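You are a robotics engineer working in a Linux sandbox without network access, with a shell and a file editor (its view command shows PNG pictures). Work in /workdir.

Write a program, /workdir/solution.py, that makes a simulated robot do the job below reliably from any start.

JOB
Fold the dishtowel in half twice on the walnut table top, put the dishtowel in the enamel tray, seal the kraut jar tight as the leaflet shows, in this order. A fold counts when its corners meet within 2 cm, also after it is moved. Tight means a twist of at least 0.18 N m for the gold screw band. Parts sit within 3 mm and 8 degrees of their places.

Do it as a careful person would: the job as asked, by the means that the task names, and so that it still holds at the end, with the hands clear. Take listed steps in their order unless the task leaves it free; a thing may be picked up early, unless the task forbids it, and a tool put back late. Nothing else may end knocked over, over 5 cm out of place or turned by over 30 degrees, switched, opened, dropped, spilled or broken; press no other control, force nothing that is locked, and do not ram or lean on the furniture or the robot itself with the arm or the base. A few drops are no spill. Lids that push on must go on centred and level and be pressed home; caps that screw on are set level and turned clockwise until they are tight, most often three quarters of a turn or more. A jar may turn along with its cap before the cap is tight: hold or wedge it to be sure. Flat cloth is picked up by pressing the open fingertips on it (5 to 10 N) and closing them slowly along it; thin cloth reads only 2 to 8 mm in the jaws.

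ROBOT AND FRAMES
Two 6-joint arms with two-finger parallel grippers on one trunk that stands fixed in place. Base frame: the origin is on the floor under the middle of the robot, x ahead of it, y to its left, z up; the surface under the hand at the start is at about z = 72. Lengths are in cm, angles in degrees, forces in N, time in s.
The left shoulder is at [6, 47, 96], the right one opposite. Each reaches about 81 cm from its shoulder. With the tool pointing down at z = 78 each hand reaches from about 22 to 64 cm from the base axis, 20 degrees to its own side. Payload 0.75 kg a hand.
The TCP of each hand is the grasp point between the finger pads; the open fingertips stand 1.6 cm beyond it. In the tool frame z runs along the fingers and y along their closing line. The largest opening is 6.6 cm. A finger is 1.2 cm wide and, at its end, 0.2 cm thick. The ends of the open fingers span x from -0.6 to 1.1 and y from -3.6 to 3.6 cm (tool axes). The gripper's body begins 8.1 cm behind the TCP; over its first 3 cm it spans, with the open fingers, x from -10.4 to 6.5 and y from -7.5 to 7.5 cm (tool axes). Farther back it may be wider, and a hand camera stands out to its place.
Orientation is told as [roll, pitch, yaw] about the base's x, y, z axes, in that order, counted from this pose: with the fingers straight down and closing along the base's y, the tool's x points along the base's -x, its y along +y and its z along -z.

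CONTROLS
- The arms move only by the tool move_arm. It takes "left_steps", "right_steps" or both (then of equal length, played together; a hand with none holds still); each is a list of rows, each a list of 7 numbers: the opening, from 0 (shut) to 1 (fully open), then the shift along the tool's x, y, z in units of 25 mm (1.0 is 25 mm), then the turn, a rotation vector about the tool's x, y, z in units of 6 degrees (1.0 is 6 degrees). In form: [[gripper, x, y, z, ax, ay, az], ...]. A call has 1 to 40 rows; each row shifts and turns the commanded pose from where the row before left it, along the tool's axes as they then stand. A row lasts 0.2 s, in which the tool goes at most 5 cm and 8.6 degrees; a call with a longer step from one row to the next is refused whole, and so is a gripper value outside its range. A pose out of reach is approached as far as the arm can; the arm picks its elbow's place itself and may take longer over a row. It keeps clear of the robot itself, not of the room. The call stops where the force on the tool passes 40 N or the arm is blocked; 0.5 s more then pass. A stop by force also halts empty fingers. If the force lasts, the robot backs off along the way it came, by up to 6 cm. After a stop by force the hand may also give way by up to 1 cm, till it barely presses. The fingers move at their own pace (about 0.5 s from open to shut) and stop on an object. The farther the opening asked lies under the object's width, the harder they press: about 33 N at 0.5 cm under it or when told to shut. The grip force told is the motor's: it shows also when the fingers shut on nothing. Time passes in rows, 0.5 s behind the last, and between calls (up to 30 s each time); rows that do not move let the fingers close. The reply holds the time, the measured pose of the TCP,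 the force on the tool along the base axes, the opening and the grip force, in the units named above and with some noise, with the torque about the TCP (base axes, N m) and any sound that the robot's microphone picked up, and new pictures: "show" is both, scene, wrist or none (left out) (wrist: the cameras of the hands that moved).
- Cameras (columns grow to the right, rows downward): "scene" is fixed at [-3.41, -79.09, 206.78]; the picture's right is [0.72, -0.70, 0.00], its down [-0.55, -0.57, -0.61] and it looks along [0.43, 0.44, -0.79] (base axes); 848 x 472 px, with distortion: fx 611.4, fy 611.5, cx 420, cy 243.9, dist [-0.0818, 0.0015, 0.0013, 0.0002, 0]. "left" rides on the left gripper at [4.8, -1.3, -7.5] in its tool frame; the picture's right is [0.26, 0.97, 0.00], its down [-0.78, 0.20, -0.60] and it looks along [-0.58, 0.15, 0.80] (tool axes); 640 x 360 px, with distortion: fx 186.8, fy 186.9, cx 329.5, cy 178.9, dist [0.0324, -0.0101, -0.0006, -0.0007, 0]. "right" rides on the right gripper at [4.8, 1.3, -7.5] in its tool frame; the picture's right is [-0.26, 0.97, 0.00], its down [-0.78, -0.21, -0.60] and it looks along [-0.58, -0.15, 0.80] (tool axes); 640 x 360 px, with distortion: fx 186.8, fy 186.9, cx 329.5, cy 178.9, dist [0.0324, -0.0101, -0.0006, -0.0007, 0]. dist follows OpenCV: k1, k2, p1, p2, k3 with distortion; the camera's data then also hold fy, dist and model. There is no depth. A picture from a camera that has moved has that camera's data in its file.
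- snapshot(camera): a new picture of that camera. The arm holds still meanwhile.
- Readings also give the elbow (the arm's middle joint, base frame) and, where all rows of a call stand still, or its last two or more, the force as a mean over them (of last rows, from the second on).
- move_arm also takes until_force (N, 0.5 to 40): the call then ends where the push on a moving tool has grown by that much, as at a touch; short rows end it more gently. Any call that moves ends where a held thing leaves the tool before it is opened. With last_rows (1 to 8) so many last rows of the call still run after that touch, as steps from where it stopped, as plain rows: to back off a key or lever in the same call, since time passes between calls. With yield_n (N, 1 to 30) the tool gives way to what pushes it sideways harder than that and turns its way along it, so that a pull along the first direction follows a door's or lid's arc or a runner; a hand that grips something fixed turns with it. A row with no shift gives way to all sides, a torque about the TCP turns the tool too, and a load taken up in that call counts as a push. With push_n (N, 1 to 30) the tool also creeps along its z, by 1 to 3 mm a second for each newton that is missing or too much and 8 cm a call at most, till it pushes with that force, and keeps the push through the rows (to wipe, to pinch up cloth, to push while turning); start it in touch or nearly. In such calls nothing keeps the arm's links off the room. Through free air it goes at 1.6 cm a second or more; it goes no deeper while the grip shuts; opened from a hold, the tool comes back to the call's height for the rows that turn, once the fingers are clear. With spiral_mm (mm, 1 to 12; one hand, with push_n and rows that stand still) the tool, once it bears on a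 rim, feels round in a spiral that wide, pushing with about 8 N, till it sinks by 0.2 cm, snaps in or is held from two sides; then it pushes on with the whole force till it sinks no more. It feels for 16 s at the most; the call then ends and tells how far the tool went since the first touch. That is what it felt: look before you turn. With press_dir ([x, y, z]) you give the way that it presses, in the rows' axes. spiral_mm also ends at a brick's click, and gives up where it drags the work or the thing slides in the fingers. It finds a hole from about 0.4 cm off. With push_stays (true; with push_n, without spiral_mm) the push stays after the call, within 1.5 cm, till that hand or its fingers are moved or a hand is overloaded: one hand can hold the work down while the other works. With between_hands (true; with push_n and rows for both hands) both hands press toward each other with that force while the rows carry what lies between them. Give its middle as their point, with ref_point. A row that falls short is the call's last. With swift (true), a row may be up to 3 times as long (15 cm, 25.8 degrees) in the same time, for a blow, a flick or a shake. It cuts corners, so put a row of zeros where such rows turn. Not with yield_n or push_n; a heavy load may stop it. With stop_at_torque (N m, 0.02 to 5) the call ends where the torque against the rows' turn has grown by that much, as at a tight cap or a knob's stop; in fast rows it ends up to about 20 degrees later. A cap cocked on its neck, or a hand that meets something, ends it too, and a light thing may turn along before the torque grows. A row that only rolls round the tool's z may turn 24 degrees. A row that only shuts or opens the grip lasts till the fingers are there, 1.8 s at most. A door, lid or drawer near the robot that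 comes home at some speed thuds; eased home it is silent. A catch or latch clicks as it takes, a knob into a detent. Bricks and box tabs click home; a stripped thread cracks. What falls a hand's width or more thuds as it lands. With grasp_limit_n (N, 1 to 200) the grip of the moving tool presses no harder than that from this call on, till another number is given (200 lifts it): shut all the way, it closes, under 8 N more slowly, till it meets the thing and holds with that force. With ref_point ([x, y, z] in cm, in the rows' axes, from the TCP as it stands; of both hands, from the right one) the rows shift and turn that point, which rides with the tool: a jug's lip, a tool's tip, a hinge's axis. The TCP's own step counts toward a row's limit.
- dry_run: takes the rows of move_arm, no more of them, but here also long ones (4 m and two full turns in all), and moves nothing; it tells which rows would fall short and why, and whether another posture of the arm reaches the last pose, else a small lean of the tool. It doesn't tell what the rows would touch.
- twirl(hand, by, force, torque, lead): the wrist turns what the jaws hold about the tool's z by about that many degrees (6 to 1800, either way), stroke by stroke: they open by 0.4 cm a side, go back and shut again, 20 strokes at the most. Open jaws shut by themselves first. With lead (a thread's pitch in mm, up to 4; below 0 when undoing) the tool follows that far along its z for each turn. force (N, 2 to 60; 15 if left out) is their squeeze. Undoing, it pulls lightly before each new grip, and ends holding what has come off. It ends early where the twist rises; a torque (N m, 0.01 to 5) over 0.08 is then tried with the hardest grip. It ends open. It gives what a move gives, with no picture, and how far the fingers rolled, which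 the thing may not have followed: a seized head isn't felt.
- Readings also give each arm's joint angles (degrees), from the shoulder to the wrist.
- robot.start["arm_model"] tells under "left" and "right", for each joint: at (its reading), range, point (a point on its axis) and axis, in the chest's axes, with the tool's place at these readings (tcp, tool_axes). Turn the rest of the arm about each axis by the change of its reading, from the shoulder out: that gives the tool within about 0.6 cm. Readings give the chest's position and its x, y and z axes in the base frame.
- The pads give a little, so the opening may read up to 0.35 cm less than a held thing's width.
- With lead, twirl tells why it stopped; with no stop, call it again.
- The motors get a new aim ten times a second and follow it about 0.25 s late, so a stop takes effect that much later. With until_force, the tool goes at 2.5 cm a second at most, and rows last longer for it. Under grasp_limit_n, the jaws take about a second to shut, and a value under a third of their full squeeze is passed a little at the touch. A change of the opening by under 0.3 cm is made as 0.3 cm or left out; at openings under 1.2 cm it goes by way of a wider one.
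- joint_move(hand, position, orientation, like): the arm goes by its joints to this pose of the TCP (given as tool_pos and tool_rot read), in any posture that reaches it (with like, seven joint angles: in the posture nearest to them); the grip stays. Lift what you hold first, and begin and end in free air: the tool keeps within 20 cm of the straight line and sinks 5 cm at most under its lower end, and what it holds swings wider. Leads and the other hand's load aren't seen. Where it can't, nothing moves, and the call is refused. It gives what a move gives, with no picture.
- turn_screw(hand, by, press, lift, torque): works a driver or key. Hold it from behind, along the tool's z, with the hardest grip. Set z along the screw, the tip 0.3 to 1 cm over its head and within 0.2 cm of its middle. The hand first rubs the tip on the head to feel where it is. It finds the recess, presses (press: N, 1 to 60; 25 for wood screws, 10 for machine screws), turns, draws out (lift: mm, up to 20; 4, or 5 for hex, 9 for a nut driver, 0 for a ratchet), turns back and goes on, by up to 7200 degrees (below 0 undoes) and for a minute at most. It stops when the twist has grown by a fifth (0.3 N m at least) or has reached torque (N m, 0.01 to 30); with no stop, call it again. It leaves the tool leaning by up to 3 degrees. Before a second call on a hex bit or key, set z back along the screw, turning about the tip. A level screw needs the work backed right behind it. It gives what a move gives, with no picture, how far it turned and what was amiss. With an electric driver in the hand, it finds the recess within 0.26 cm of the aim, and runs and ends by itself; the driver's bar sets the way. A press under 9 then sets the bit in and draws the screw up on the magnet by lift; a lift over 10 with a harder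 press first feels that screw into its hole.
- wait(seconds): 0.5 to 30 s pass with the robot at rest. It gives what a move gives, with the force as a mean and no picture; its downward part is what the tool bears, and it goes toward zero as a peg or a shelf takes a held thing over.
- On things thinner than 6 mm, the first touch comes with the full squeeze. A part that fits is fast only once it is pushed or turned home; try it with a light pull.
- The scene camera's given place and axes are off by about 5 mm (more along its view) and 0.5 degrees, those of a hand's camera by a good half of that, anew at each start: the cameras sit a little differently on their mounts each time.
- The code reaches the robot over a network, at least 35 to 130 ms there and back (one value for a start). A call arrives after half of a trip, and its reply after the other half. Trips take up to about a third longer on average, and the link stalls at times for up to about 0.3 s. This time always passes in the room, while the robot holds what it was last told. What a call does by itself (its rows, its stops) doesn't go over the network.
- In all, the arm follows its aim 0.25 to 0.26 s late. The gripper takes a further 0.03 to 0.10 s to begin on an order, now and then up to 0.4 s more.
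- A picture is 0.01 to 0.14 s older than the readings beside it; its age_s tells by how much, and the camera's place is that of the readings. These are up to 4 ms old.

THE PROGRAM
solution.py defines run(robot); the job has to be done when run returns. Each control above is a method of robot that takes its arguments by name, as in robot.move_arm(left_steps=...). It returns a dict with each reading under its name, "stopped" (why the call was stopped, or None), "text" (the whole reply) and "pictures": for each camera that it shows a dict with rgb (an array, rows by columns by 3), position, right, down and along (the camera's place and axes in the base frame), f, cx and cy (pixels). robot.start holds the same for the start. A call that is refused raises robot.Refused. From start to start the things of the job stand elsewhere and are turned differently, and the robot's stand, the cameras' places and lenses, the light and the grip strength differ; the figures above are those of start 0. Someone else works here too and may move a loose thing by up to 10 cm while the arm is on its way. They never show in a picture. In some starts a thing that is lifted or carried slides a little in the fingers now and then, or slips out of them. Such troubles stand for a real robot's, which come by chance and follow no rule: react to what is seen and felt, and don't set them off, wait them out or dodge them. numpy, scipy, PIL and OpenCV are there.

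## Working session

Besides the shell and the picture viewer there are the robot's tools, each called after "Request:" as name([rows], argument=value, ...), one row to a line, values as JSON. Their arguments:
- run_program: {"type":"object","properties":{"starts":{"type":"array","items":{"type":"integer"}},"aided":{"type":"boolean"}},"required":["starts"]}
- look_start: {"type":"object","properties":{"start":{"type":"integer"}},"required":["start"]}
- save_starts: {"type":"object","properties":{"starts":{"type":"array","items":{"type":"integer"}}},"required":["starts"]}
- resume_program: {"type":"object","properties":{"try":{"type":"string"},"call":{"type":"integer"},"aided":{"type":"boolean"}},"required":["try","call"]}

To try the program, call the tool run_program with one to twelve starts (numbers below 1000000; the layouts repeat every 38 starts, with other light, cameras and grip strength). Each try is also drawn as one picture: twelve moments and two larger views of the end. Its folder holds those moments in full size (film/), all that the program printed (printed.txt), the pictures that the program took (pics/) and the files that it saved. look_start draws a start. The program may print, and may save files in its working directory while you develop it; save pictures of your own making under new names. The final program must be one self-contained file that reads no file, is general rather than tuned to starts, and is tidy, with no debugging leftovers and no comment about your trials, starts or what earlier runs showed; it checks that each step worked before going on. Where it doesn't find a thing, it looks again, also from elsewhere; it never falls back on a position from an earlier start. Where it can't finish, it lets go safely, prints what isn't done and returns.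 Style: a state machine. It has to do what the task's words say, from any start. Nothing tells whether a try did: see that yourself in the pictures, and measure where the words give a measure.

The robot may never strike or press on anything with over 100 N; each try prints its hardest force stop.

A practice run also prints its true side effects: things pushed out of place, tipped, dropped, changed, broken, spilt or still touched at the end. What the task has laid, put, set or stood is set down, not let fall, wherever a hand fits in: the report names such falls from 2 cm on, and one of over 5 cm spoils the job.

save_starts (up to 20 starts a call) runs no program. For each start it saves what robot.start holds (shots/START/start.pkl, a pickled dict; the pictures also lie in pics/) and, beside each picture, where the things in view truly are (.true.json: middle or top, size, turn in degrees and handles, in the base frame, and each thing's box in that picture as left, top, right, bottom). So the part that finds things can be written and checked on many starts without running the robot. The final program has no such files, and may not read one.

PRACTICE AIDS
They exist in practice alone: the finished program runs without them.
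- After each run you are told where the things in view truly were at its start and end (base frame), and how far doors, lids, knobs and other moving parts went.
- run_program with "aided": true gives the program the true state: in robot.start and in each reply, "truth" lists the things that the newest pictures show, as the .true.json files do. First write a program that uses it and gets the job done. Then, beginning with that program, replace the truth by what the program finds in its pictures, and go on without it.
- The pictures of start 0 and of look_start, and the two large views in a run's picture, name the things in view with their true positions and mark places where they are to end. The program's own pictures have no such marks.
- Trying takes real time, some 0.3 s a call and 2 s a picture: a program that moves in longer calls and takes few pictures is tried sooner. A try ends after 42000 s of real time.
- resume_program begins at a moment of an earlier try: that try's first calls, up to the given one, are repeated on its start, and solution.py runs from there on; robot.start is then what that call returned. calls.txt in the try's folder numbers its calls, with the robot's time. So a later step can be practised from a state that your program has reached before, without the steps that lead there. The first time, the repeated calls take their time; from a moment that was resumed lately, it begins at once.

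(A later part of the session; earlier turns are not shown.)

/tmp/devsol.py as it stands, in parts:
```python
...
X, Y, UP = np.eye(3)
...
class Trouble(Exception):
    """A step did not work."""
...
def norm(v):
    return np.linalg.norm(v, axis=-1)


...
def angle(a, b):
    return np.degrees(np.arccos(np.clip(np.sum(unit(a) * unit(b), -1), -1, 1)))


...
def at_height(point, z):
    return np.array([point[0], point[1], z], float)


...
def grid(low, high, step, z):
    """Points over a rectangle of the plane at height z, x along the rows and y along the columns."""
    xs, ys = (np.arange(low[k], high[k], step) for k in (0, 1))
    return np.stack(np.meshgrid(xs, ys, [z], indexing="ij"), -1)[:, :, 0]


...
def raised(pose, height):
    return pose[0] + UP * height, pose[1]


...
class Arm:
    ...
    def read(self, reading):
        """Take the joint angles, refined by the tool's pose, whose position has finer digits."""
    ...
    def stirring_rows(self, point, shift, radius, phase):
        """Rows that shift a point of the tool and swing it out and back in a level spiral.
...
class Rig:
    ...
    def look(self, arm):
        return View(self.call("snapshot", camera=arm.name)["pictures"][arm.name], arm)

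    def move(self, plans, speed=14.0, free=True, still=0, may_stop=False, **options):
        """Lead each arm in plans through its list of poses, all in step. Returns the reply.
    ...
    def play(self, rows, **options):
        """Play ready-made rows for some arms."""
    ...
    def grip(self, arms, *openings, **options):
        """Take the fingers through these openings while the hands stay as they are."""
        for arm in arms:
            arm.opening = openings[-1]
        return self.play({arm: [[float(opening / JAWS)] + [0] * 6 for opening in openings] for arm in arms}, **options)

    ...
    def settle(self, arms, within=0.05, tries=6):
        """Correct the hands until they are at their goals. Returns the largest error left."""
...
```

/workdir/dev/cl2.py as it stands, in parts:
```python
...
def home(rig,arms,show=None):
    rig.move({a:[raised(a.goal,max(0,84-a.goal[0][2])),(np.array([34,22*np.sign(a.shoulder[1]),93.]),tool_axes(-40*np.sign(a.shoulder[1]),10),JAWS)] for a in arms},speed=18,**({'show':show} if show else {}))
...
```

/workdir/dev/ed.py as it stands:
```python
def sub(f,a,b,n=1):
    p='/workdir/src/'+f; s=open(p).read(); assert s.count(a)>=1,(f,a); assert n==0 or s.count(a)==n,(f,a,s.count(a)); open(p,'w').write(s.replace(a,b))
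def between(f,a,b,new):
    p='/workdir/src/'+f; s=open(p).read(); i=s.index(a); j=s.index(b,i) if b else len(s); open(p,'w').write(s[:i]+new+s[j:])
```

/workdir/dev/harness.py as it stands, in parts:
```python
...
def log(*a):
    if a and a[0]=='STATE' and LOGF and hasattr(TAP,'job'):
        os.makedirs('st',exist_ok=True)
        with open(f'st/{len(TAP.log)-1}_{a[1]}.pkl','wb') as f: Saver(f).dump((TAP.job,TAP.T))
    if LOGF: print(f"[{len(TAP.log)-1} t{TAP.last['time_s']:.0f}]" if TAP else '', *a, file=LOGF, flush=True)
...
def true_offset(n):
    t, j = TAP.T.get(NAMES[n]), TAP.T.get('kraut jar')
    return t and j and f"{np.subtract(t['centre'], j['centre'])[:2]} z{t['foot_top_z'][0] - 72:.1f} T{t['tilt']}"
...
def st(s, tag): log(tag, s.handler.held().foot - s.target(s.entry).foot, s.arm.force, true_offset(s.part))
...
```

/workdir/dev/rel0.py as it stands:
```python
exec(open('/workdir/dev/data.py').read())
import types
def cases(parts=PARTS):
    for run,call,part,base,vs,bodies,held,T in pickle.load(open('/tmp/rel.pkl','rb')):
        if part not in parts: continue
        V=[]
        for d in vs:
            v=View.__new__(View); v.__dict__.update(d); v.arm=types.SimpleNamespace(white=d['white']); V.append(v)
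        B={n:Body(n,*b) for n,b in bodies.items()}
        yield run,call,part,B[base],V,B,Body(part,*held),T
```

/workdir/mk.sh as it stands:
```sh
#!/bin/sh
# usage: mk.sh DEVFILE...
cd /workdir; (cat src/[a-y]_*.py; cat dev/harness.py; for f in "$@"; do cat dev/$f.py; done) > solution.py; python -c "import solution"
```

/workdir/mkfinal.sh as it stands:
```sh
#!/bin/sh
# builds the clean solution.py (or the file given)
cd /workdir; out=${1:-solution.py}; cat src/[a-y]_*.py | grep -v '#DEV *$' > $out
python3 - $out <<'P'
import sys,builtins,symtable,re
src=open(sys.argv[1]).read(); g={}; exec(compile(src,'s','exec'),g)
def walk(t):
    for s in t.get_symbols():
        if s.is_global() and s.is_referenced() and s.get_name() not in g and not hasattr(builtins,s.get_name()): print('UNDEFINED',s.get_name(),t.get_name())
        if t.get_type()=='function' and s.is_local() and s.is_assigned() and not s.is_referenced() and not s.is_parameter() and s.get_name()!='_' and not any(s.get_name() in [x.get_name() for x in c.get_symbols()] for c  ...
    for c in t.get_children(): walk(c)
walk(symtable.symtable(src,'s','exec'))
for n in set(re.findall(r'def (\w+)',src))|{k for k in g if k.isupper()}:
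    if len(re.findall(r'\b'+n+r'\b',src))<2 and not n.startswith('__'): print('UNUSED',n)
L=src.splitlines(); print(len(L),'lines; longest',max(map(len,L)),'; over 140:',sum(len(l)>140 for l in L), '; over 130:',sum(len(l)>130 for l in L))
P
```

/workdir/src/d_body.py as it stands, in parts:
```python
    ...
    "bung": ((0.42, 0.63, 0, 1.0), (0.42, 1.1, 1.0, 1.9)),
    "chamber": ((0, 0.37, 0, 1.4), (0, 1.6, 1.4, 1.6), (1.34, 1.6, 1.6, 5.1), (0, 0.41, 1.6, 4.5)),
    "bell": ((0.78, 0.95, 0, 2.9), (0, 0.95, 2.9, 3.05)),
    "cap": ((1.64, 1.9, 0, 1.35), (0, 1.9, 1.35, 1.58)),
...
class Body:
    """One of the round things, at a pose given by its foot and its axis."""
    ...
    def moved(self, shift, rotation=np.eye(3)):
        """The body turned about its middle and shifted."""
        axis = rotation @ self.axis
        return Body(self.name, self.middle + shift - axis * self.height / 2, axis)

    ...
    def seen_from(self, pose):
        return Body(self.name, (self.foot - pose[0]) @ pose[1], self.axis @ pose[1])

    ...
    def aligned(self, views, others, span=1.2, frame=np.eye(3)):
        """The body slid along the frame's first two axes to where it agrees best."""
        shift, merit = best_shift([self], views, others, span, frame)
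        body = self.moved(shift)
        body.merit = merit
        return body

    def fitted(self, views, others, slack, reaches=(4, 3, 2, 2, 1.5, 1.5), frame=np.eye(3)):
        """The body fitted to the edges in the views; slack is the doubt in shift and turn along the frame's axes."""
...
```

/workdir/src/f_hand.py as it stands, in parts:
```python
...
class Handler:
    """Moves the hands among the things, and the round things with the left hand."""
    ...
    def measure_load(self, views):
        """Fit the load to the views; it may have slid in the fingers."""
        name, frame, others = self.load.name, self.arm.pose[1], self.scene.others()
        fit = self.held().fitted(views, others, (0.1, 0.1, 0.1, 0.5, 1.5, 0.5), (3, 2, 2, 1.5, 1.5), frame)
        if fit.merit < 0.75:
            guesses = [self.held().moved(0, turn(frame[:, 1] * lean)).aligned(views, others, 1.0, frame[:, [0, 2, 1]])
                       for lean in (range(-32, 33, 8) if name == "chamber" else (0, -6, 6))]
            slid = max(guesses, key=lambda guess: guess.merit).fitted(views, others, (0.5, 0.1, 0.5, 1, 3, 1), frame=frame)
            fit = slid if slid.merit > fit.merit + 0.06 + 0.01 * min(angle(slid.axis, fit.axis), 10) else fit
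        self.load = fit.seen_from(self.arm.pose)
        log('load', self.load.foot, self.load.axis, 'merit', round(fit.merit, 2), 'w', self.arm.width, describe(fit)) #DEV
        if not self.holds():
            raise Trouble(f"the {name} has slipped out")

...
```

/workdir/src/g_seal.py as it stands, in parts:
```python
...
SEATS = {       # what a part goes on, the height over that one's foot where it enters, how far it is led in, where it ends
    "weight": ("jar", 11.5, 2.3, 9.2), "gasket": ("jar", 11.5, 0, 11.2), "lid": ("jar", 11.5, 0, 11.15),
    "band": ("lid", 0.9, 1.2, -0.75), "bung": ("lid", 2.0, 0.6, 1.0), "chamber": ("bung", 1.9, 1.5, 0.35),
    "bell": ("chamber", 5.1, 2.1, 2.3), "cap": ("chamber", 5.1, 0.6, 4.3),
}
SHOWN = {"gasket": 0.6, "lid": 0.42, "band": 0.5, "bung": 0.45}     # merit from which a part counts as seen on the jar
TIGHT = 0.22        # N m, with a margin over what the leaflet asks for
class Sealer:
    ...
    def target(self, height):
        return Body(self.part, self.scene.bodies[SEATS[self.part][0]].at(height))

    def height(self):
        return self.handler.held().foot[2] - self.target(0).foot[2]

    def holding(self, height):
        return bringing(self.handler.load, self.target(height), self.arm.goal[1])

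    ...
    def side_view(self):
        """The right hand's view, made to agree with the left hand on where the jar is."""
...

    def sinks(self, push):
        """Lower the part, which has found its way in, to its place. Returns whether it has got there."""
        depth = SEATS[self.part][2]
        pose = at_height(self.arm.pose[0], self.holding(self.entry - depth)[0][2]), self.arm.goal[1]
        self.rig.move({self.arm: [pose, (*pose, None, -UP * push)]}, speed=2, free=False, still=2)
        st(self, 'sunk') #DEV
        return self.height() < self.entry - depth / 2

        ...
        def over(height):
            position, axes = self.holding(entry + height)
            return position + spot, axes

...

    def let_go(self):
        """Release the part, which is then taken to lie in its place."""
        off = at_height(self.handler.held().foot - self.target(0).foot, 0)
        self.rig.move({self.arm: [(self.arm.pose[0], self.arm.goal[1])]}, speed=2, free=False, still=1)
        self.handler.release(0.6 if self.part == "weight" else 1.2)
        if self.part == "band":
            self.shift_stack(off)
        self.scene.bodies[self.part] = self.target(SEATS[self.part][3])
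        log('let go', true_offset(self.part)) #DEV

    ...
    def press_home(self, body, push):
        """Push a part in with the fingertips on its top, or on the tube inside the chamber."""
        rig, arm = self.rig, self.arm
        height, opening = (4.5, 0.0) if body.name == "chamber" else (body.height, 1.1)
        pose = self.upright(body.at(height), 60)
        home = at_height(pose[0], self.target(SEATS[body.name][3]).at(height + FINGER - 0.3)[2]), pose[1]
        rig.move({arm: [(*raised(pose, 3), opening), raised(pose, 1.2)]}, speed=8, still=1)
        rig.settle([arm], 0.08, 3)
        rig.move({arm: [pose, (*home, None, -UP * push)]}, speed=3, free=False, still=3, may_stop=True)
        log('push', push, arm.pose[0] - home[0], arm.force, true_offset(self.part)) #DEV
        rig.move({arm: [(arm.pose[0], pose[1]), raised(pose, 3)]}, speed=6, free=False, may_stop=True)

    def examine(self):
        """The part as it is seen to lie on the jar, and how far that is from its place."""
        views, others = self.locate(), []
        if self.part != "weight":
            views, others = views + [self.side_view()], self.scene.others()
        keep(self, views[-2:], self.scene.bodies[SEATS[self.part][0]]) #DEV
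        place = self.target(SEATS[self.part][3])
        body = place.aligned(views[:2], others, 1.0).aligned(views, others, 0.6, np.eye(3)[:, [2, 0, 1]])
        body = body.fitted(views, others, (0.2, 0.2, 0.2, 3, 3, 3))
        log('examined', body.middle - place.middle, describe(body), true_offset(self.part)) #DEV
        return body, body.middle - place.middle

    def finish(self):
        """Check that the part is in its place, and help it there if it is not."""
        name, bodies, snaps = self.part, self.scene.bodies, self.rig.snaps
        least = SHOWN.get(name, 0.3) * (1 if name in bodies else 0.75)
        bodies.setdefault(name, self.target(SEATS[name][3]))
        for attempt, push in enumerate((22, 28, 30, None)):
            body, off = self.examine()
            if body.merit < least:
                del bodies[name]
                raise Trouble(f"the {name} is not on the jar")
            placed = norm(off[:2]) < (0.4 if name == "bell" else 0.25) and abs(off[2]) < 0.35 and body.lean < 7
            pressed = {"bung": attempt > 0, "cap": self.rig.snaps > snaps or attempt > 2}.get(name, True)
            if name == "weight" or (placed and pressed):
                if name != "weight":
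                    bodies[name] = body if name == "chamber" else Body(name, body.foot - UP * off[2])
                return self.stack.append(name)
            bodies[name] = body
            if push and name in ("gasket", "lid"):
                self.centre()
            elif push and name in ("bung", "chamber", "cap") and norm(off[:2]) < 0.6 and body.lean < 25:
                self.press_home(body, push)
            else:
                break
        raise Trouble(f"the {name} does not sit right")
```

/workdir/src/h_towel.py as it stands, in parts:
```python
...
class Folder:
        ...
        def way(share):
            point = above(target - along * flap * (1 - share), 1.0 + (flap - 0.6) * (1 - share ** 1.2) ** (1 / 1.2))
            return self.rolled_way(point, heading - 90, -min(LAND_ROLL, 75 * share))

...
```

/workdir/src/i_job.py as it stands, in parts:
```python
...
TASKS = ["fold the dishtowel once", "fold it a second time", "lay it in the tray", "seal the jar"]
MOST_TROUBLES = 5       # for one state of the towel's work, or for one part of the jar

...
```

```bash
cd /workdir; cat > /tmp/e1.py <<'E'
exec(open('/workdir/dev/ed.py').read())
f='g_seal.py'
sub(f,'SHOWN = {','''SEEKING = {     # how far apart the spots are at which a part is tried, how many they are, and how widely it is stirred at each
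    "bung": (0.2, 4, (0.25, 0.35, 0.45)), "chamber": (0.16, 7, ()), "bell": (0.3, 6, ()),
}
SHOWN = {''')
between(f,"    def sinks(self, push):","    def let_go(self):",'''    def over(self, spot, height):
        """The pose that holds the part this far aside of where it enters, and this far over it."""
        position, axes = self.holding(self.entry + height)
        return position + spot, axes

    def sinks(self, depth, share):
        """Push the part straight down to a depth. Returns whether it has gone this share of the way."""
        pose = at_height(self.arm.pose[0], self.holding(self.entry - depth)[0][2]), self.arm.goal[1]
        push = 1.5 if self.part in ("weight", "bell") else 3
        self.rig.move({self.arm: [pose, (*pose, None, -UP * push)]}, speed=2, free=False, still=2)
        st(self, 'sunk') #DEV
        return self.height() < self.entry - share * depth

    def stir(self, spot, radii):
        """Lower the part onto a spot and stir it about. Returns whether it has sunk in."""
        rig, arm, depth = self.rig, self.arm, SEATS[self.part][2]
        pose = self.over(spot, -min(depth, 0.25))
        rig.move({arm: [pose, (*pose, None, -UP * 1.5 * bool(depth))]}, speed=2, free=False, still=2)
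        st(self, 'down') #DEV
        for k, radius in enumerate((0, *radii)):
            if radius:
                foot = self.handler.held().foot
                rig.play({arm: arm.stirring_rows(foot, 0.7 * at_height(self.target(0).foot + spot - foot, 0), radius, 137 * k)})
                st(self, f'stir {radius:.2f}') #DEV
            if not depth or (self.height() < self.entry - 0.2 and self.sinks(depth, 0.5)):
                return True
        return False

    def peck(self, spot):
        """Try the part at a spot without stirring, which would tip it in the fingers. Returns whether it has sunk in."""
        self.rig.move({self.arm: [self.over(spot, -0.5)]}, speed=2, free=False, still=2)
        st(self, 'down') #DEV
        if self.height() > self.entry - 0.3:
            return False
        if not (self.sinks(0.9, 0.7) and self.sinks(SEATS[self.part][2], 0.7) and (self.part == "bell" or self.stands_in())):
            raise Trouble(f"the {self.part} has caught on a rim")
        return True

    def stands_in(self):
        """Whether the part has truly gone in, and has not just given way in the fingers."""
        self.handler.measure_load([self.rig.look(self.arm), self.side_view()])
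        held = self.handler.held()
        return held.lean < 12 and norm((held.foot - self.target(0).foot)[:2]) < 0.6 and self.height() < self.entry - 0.5

    def insert(self):
        """Try the part at the likeliest spots in turn, until it sinks in."""
        rig, arm = self.rig, self.arm
        spacing, tries, radii = SEEKING.get(self.part, (0.3, 1, (0.25, 0.33, 0.4, 0.48, 0.55, 0.62)))
        spots = spacing * grid((-4, -4), (4.1, 4.1), 0.25, 0).reshape(-1, 3)
        chance, spot = np.exp(-0.25 * (norm(spots) / spacing) ** 2), np.zeros(3)
        for attempt in range(tries):
            if attempt:
                rig.move({arm: [self.over(spot, 0.8)]}, speed=4, free=False)
                spot = spots[chance.argmax()]
                rig.move({arm: [self.over(spot, 0.8), self.over(spot, 0.25)]}, speed=3, still=1)
                rig.settle([arm], 0.05, 3)
            st(self, 'over') #DEV
            if self.stir(spot, radii) if radii else self.peck(spot):
                return
            missed = at_height(self.handler.held().foot - self.target(0).foot, 0)
            chance *= 1 - 0.9 * np.exp(-(norm(spots - missed) / spacing) ** 4)
            chance *= 1 - 0.3 * (norm(spots - spot) < 0.6 * spacing)
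        raise Trouble(f"the {self.part} does not go in")

''')
between(f,"        rig.move({arm: [(*raised(pose, 3), opening), raised(pose, 1.2)]}","    def examine(self):",'''        rig.move({arm: [(*raised(pose, 3), opening)]}, speed=8, still=1)
        rig.grip([arm], opening, opening, grasp_limit_n=200)
        rig.move({arm: [raised(pose, 1.2)]}, speed=8, still=1)
        rig.settle([arm], 0.08, 3)
        if arm.width > opening + 0.3:
            raise Trouble("the fingers have not closed")
        rig.move({arm: [pose, (*home, None, -UP * push)]}, speed=3, free=False, still=3, may_stop=True)
        log('push', push, arm.pose[0] - home[0], arm.force, arm.width, true_offset(self.part)) #DEV
        if arm.width > opening + 0.5:       # the fingers have slipped past it, and would lift it out
            rig.grip([arm], arm.width + 0.6)
        rig.move({arm: [(arm.pose[0], pose[1]), raised(pose, 3)]}, speed=6, free=False, may_stop=True)

''')
between(f,"        body = place.aligned(views[:2], others, 1.0)","        log('examined'",'''        guesses = [place.moved(UP * lift).aligned(views[:2], others, 1.0).aligned(views, others, 0.6, np.eye(3)[:, [2, 0, 1]])
                   for lift in ((0, 2.6) if self.part == "bell" else (0,))]     # the bell may be perched on the chamber's rim
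        body = max((guess.fitted(views, others, (0.2, 0.2, 0.2, 3, 3, 3)) for guess in guesses), key=lambda fit: fit.merit)
''')
sub(f,'''            placed = norm(off[:2]) < (0.4 if name == "bell" else 0.25) and abs(off[2]) < 0.35 and body.lean < 7
''','''            placed = norm(off) < 0.9 if name == "bell" else norm(off[:2]) < 0.25 and abs(off[2]) < 0.35 and body.lean < 7
''')
f='d_body.py'
sub(f,'((0, 0.37, 0, 1.4), (0, 1.6, 1.4, 1.6), (1.34, 1.6, 1.6, 5.1), (0, 0.41, 1.6, 4.5))','((0, 0.37, 0, 1.55), (0, 1.6, 1.55, 1.75), (1.34, 1.6, 1.75, 5.1), (0, 0.41, 1.75, 4.5))')
sub(f,'(0, 0.95, 2.9, 3.05)','(0, 0.8, 2.9, 3.05)')
f='f_hand.py'
sub(f,'''            fit = slid if slid.merit > fit.merit + 0.06 + 0.01 * min(angle(slid.axis, fit.axis), 10) else fit
''','''            doubt = 0.16 if name == "bell" else 0.06 + 0.01 * min(angle(slid.axis, fit.axis), 10)
            fit = slid if slid.merit > fit.merit + doubt else fit
        if name == "chamber" and len(views) > 1:        # being clear, it shows best from the side
            fit = fit.aligned(views[1:], others, 0.55, views[1].axes)
''')
sub('i_job.py','MOST_TROUBLES = 5 ','MOST_TROUBLES = 7 ')
E
python3 /tmp/e1.py; cat > dev/rel4.py <<'E'
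exec(open('/workdir/dev/rel0.py').read())
for run,call,part,base,V,B,held,T in cases(['chamber','bell']):
    held=Body(part,held.foot,held.axis); tool=V[0].tool
    h=Handler.__new__(Handler); h.arm=types.SimpleNamespace(pose=tool,width=3); h.scene=types.SimpleNamespace(others=lambda:list(B.values())); h.load=held.seen_from(tool); h.holds=lambda:True
    globals()['describe']=lambda b:''
    h.measure_load(V); fit=h.held()
    true=np.array(T[part]['centre'])-np.array(T['jar']['centre'])+B['jar'].middle
    print(part,run[:3],run[9:].ljust(4),'T',T[part]['tilt'],'lean',round(fit.lean),'held',held.middle-true,'fit',fit.middle-true)
E
OMP_NUM_THREADS=1 python3 dev/rel4.py | sort -s -k1,1; grep -n "troubles\[" src/i_job.py
```

```text
bell 051 107  T 1 lean 1 held [ 0.21  0.08 -0.21] fit [ 0.17  0.1  -0.07]
bell 051 11   T 5 lean 1 held [ 0.53  0.06 -0.59] fit [ 0.54  0.07 -0.64]
bell 051 12   T 0 lean 0 held [ 0.05 -0.09 -0.24] fit [ 0.06 -0.09 -0.16]
bell 051 24   T 1 lean 1 held [-0.02  0.1  -0.26] fit [ 0.   0.1 -0.2]
bell 051 30   T 1 lean 1 held [ 0.1   0.16 -0.28] fit [ 0.13  0.1  -0.3 ]
bell 051 30   T 3 lean 0 held [ 0.14  0.22 -0.27] fit [ 0.05  0.16 -0.3 ]
bell 051 32   T 1 lean 0 held [ 0.19  0.13 -0.19] fit [ 0.21  0.13 -0.14]
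bell 051 36   T 0 lean 1 held [-0.04  0.04  0.03] fit [-0.05  0.03 -0.09]
bell 051 49   T 1 lean 1 held [0.15 0.03 0.06] fit [ 0.2   0.03 -0.01]
bell 051 51   T 1 lean 0 held [-0.02  0.07 -0.12] fit [ 0.06  0.06 -0.11]
bell 051 69   T 0 lean 1 held [ 0.15  0.04 -0.18] fit [ 0.18  0.06 -0.15]
bell 051 71   T 0 lean 0 held [ 0.16 -0.06 -0.23] fit [ 0.14 -0.05 -0.1 ]
bell 051 71   T 23 lean 7 held [-0.35  0.09 -0.23] fit [-0.21  0.02 -0.85]
bell 036 15   T 1 lean 0 held [ 0.25  0.15 -0.13] fit [ 0.25  0.16 -0.09]
bell 036 17   T 4 lean 1 held [ 0.45 -0.05 -0.65] fit [ 0.41 -0.05 -0.64]
bell 036 21   T 0 lean 0 held [ 0.14 -0.02 -0.04] fit [ 0.14  0.   -0.04]
bell 036 26   T 0 lean 0 held [ 0.04 -0.04 -0.16] fit [ 0.06 -0.04 -0.11]
bell 036 29   T 5 lean 1 held [ 0.41  0.14 -0.53] fit [ 0.42  0.11 -0.57]
bell 036 33   T 4 lean 1 held [ 0.27 -0.01 -0.61] fit [ 0.23 -0.   -0.59]
bell 036 39   T 4 lean 1 held [ 0.35  0.08 -0.43] fit [ 0.3   0.07 -0.45]
chamber 051 107  T 1 lean 0 held [ 0.17  0.13 -0.22] fit [-0.08  0.18  0.13]
chamber 051 107  T 2 lean 0 held [ 0.01 -0.04 -0.05] fit [ 0.08 -0.06  0.01]
chamber 051 11   T 1 lean 0 held [ 0.28  0.11 -0.32] fit [ 0.    0.17 -0.01]
chamber 051 12   T 1 lean 0 held [ 0.17 -0.07 -0.28] fit [ 0.02 -0.07  0.08]
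chamber 051 24   T 1 lean 0 held [ 0.38  0.06 -0.2 ] fit [0.02 0.14 0.02]
chamber 051 24   T 2 lean 3 held [0.23 0.14 0.08] fit [ 0.17  0.18 -0.07]
chamber 051 30   T 1 lean 0 held [-0.02 -0.06 -0.33] fit [-0.07  0.02 -0.02]
chamber 051 32   T 0 lean 1 held [ 0.26  0.16 -0.35] fit [-0.02  0.18  0.12]
chamber 051 32   T 2 lean 0 held [ 0.06  0.22 -0.09] fit [0.04 0.22 0.13]
chamber 051 36   T 1 lean 1 held [-0.07  0.02 -0.08] fit [ 0.08 -0.02  0.06]
chamber 051 49   T 0 lean 0 held [ 0.07  0.03 -0.14] fit [-0.13  0.07 -0.07]
chamber 051 51   T 0 lean 0 held [0.12 0.08 0.23] fit [-0.14  0.11 -0.04]
chamber 051 69   T 1 lean 1 held [ 0.22  0.03 -0.19] fit [-0.06  0.07  0.13]
chamber 051 71   T 1 lean 1 held [ 0.18  0.03 -0.2 ] fit [-0.17  0.11  0.02]
chamber 051 71   T 1 lean 0 held [-0.1   0.05 -0.1 ] fit [-0.05  0.01 -0.05]
chamber 036 15   T 1 lean 2 held [-0.04  0.16 -0.24] fit [0.07 0.17 0.02]
chamber 036 15   T 2 lean 1 held [0.36 0.38 0.16] fit [0.14 0.43 0.15]
chamber 036 17   T 1 lean 0 held [ 0.02 -0.18 -0.1 ] fit [-0.01 -0.2   0.04]
chamber 036 21   T 0 lean 0 held [ 0.12  0.05 -0.17] fit [ 0.06  0.07 -0.07]
chamber 036 26   T 1 lean 1 held [-0.04  0.01 -0.18] fit [-0.01 -0.01  0.11]
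chamber 036 29   T 1 lean 1 held [ 0.06  0.1  -0.14] fit [0.02 0.1  0.12]
chamber 036 33   T 0 lean 1 held [ 0.15  0.02 -0.23] fit [-0.14  0.06  0.1 ]
chamber 036 39   T 1 lean 1 held [-0.32 -0.08 -0.22] fit [-0.17 -0.01  0.07]
48:                self.troubles[self.step] += 1
51:                state = self.remedy(state) if self.troubles[self.step] <= MOST_TROUBLES else self.give_up
109:        if gap > np.interp(self.troubles[self.step], (1, 2, 3, 4), (1.0, 0.05, 0.05, -10)) and self.folder.plan():
```

```bash
cd /workdir; for r in 046 051; do for d in runs/${r}_start*; do echo "$d first $(stat -c %y $(ls -tr $d/pics/*.png | head -1) | cut -c12-19) last $(stat -c %y $(ls -t $d/pics/*.png | head -1) | cut -c12-19) pics $(ls $d/pics/*.png | wc -l) calls $(wc -l < $d/calls.txt)"; done; done; ./mk.sh z2 p1; cd dev; (OMP_NUM_THREADS=1 timeout 280 python3 mockj.py "[3]" cloth | tail -5) & (OMP_NUM_THREADS=1 timeout 280 python3 mockj.py "[5]" seal | tail -5); wait
```

```text
runs/046_start23 first 00:00:00 last 00:00:00 pics 140 calls 419
runs/046_start24 first 00:00:00 last 00:00:00 pics 148 calls 388
runs/046_start25 first 00:00:00 last 00:00:00 pics 135 calls 404
runs/046_start27 first 00:00:00 last 00:00:00 pics 148 calls 437
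runs/046_start28 first 00:00:00 last 00:00:00 pics 134 calls 390
runs/046_start30 first 00:00:00 last 00:00:00 pics 143 calls 436
runs/046_start32 first 00:00:00 last 00:00:00 pics 101 calls 257
runs/046_start35 first 00:00:00 last 00:00:00 pics 140 calls 417
runs/046_start36 first 00:00:00 last 00:00:00 pics 139 calls 396
runs/046_start49 first 00:00:00 last 00:00:00 pics 176 calls 421
runs/046_start51 first 00:00:00 last 00:00:00 pics 156 calls 423
runs/046_start69 first 00:00:00 last 00:00:00 pics 176 calls 526
runs/051_start107 first 00:00:00 last 00:00:00 pics 151 calls 503
runs/051_start11 first 00:00:00 last 00:00:00 pics 147 calls 420
runs/051_start12 first 00:00:00 last 00:00:00 pics 138 calls 402
runs/051_start24 first 00:00:00 last 00:00:00 pics 144 calls 440
runs/051_start30 first 00:00:00 last 00:00:00 pics 155 calls 463
runs/051_start32 first 00:00:00 last 00:00:00 pics 167 calls 493
runs/051_start36 first 00:00:00 last 00:00:00 pics 143 calls 414
runs/051_start49 first 00:00:00 last 00:00:00 pics 149 calls 451
runs/051_start51 first 00:00:00 last 00:00:00 pics 154 calls 486
runs/051_start69 first 00:00:00 last 00:00:00 pics 145 calls 426
runs/051_start70 first 00:00:00 last 00:00:00 pics 145 calls 382
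runs/051_start71 first 00:00:00 last 00:00:00 pics 170 calls 580
3 ok t113 calls 47 pics 12 cpu 5 jar [51. 30.] bad 0  picks 0 | [0. 0.] [0, 0] [34.    3.83] 90 3.8 32 | 84 32 0 48 
5 ok t508 calls 304 pics 99 cpu 14 jar [39. 11.] bad 0  picks 12 | | 
```

```bash
cd /workdir; ./mkfinal.sh | grep -v "UNUSED LOCAL"; grep -n "ZIG\|FORCE\|START\|log(" solution.py | head; cp solution.py dev/sol_053.py; rm -rf bak_053; cp -r src bak_053
```

```text
UNDEFINED z top
UNDEFINED half top
UNDEFINED thick top
2521 lines; longest 140 ; over 140: 0 ; over 130: 21
330:        level = np.log(rgb + 14.0)
```

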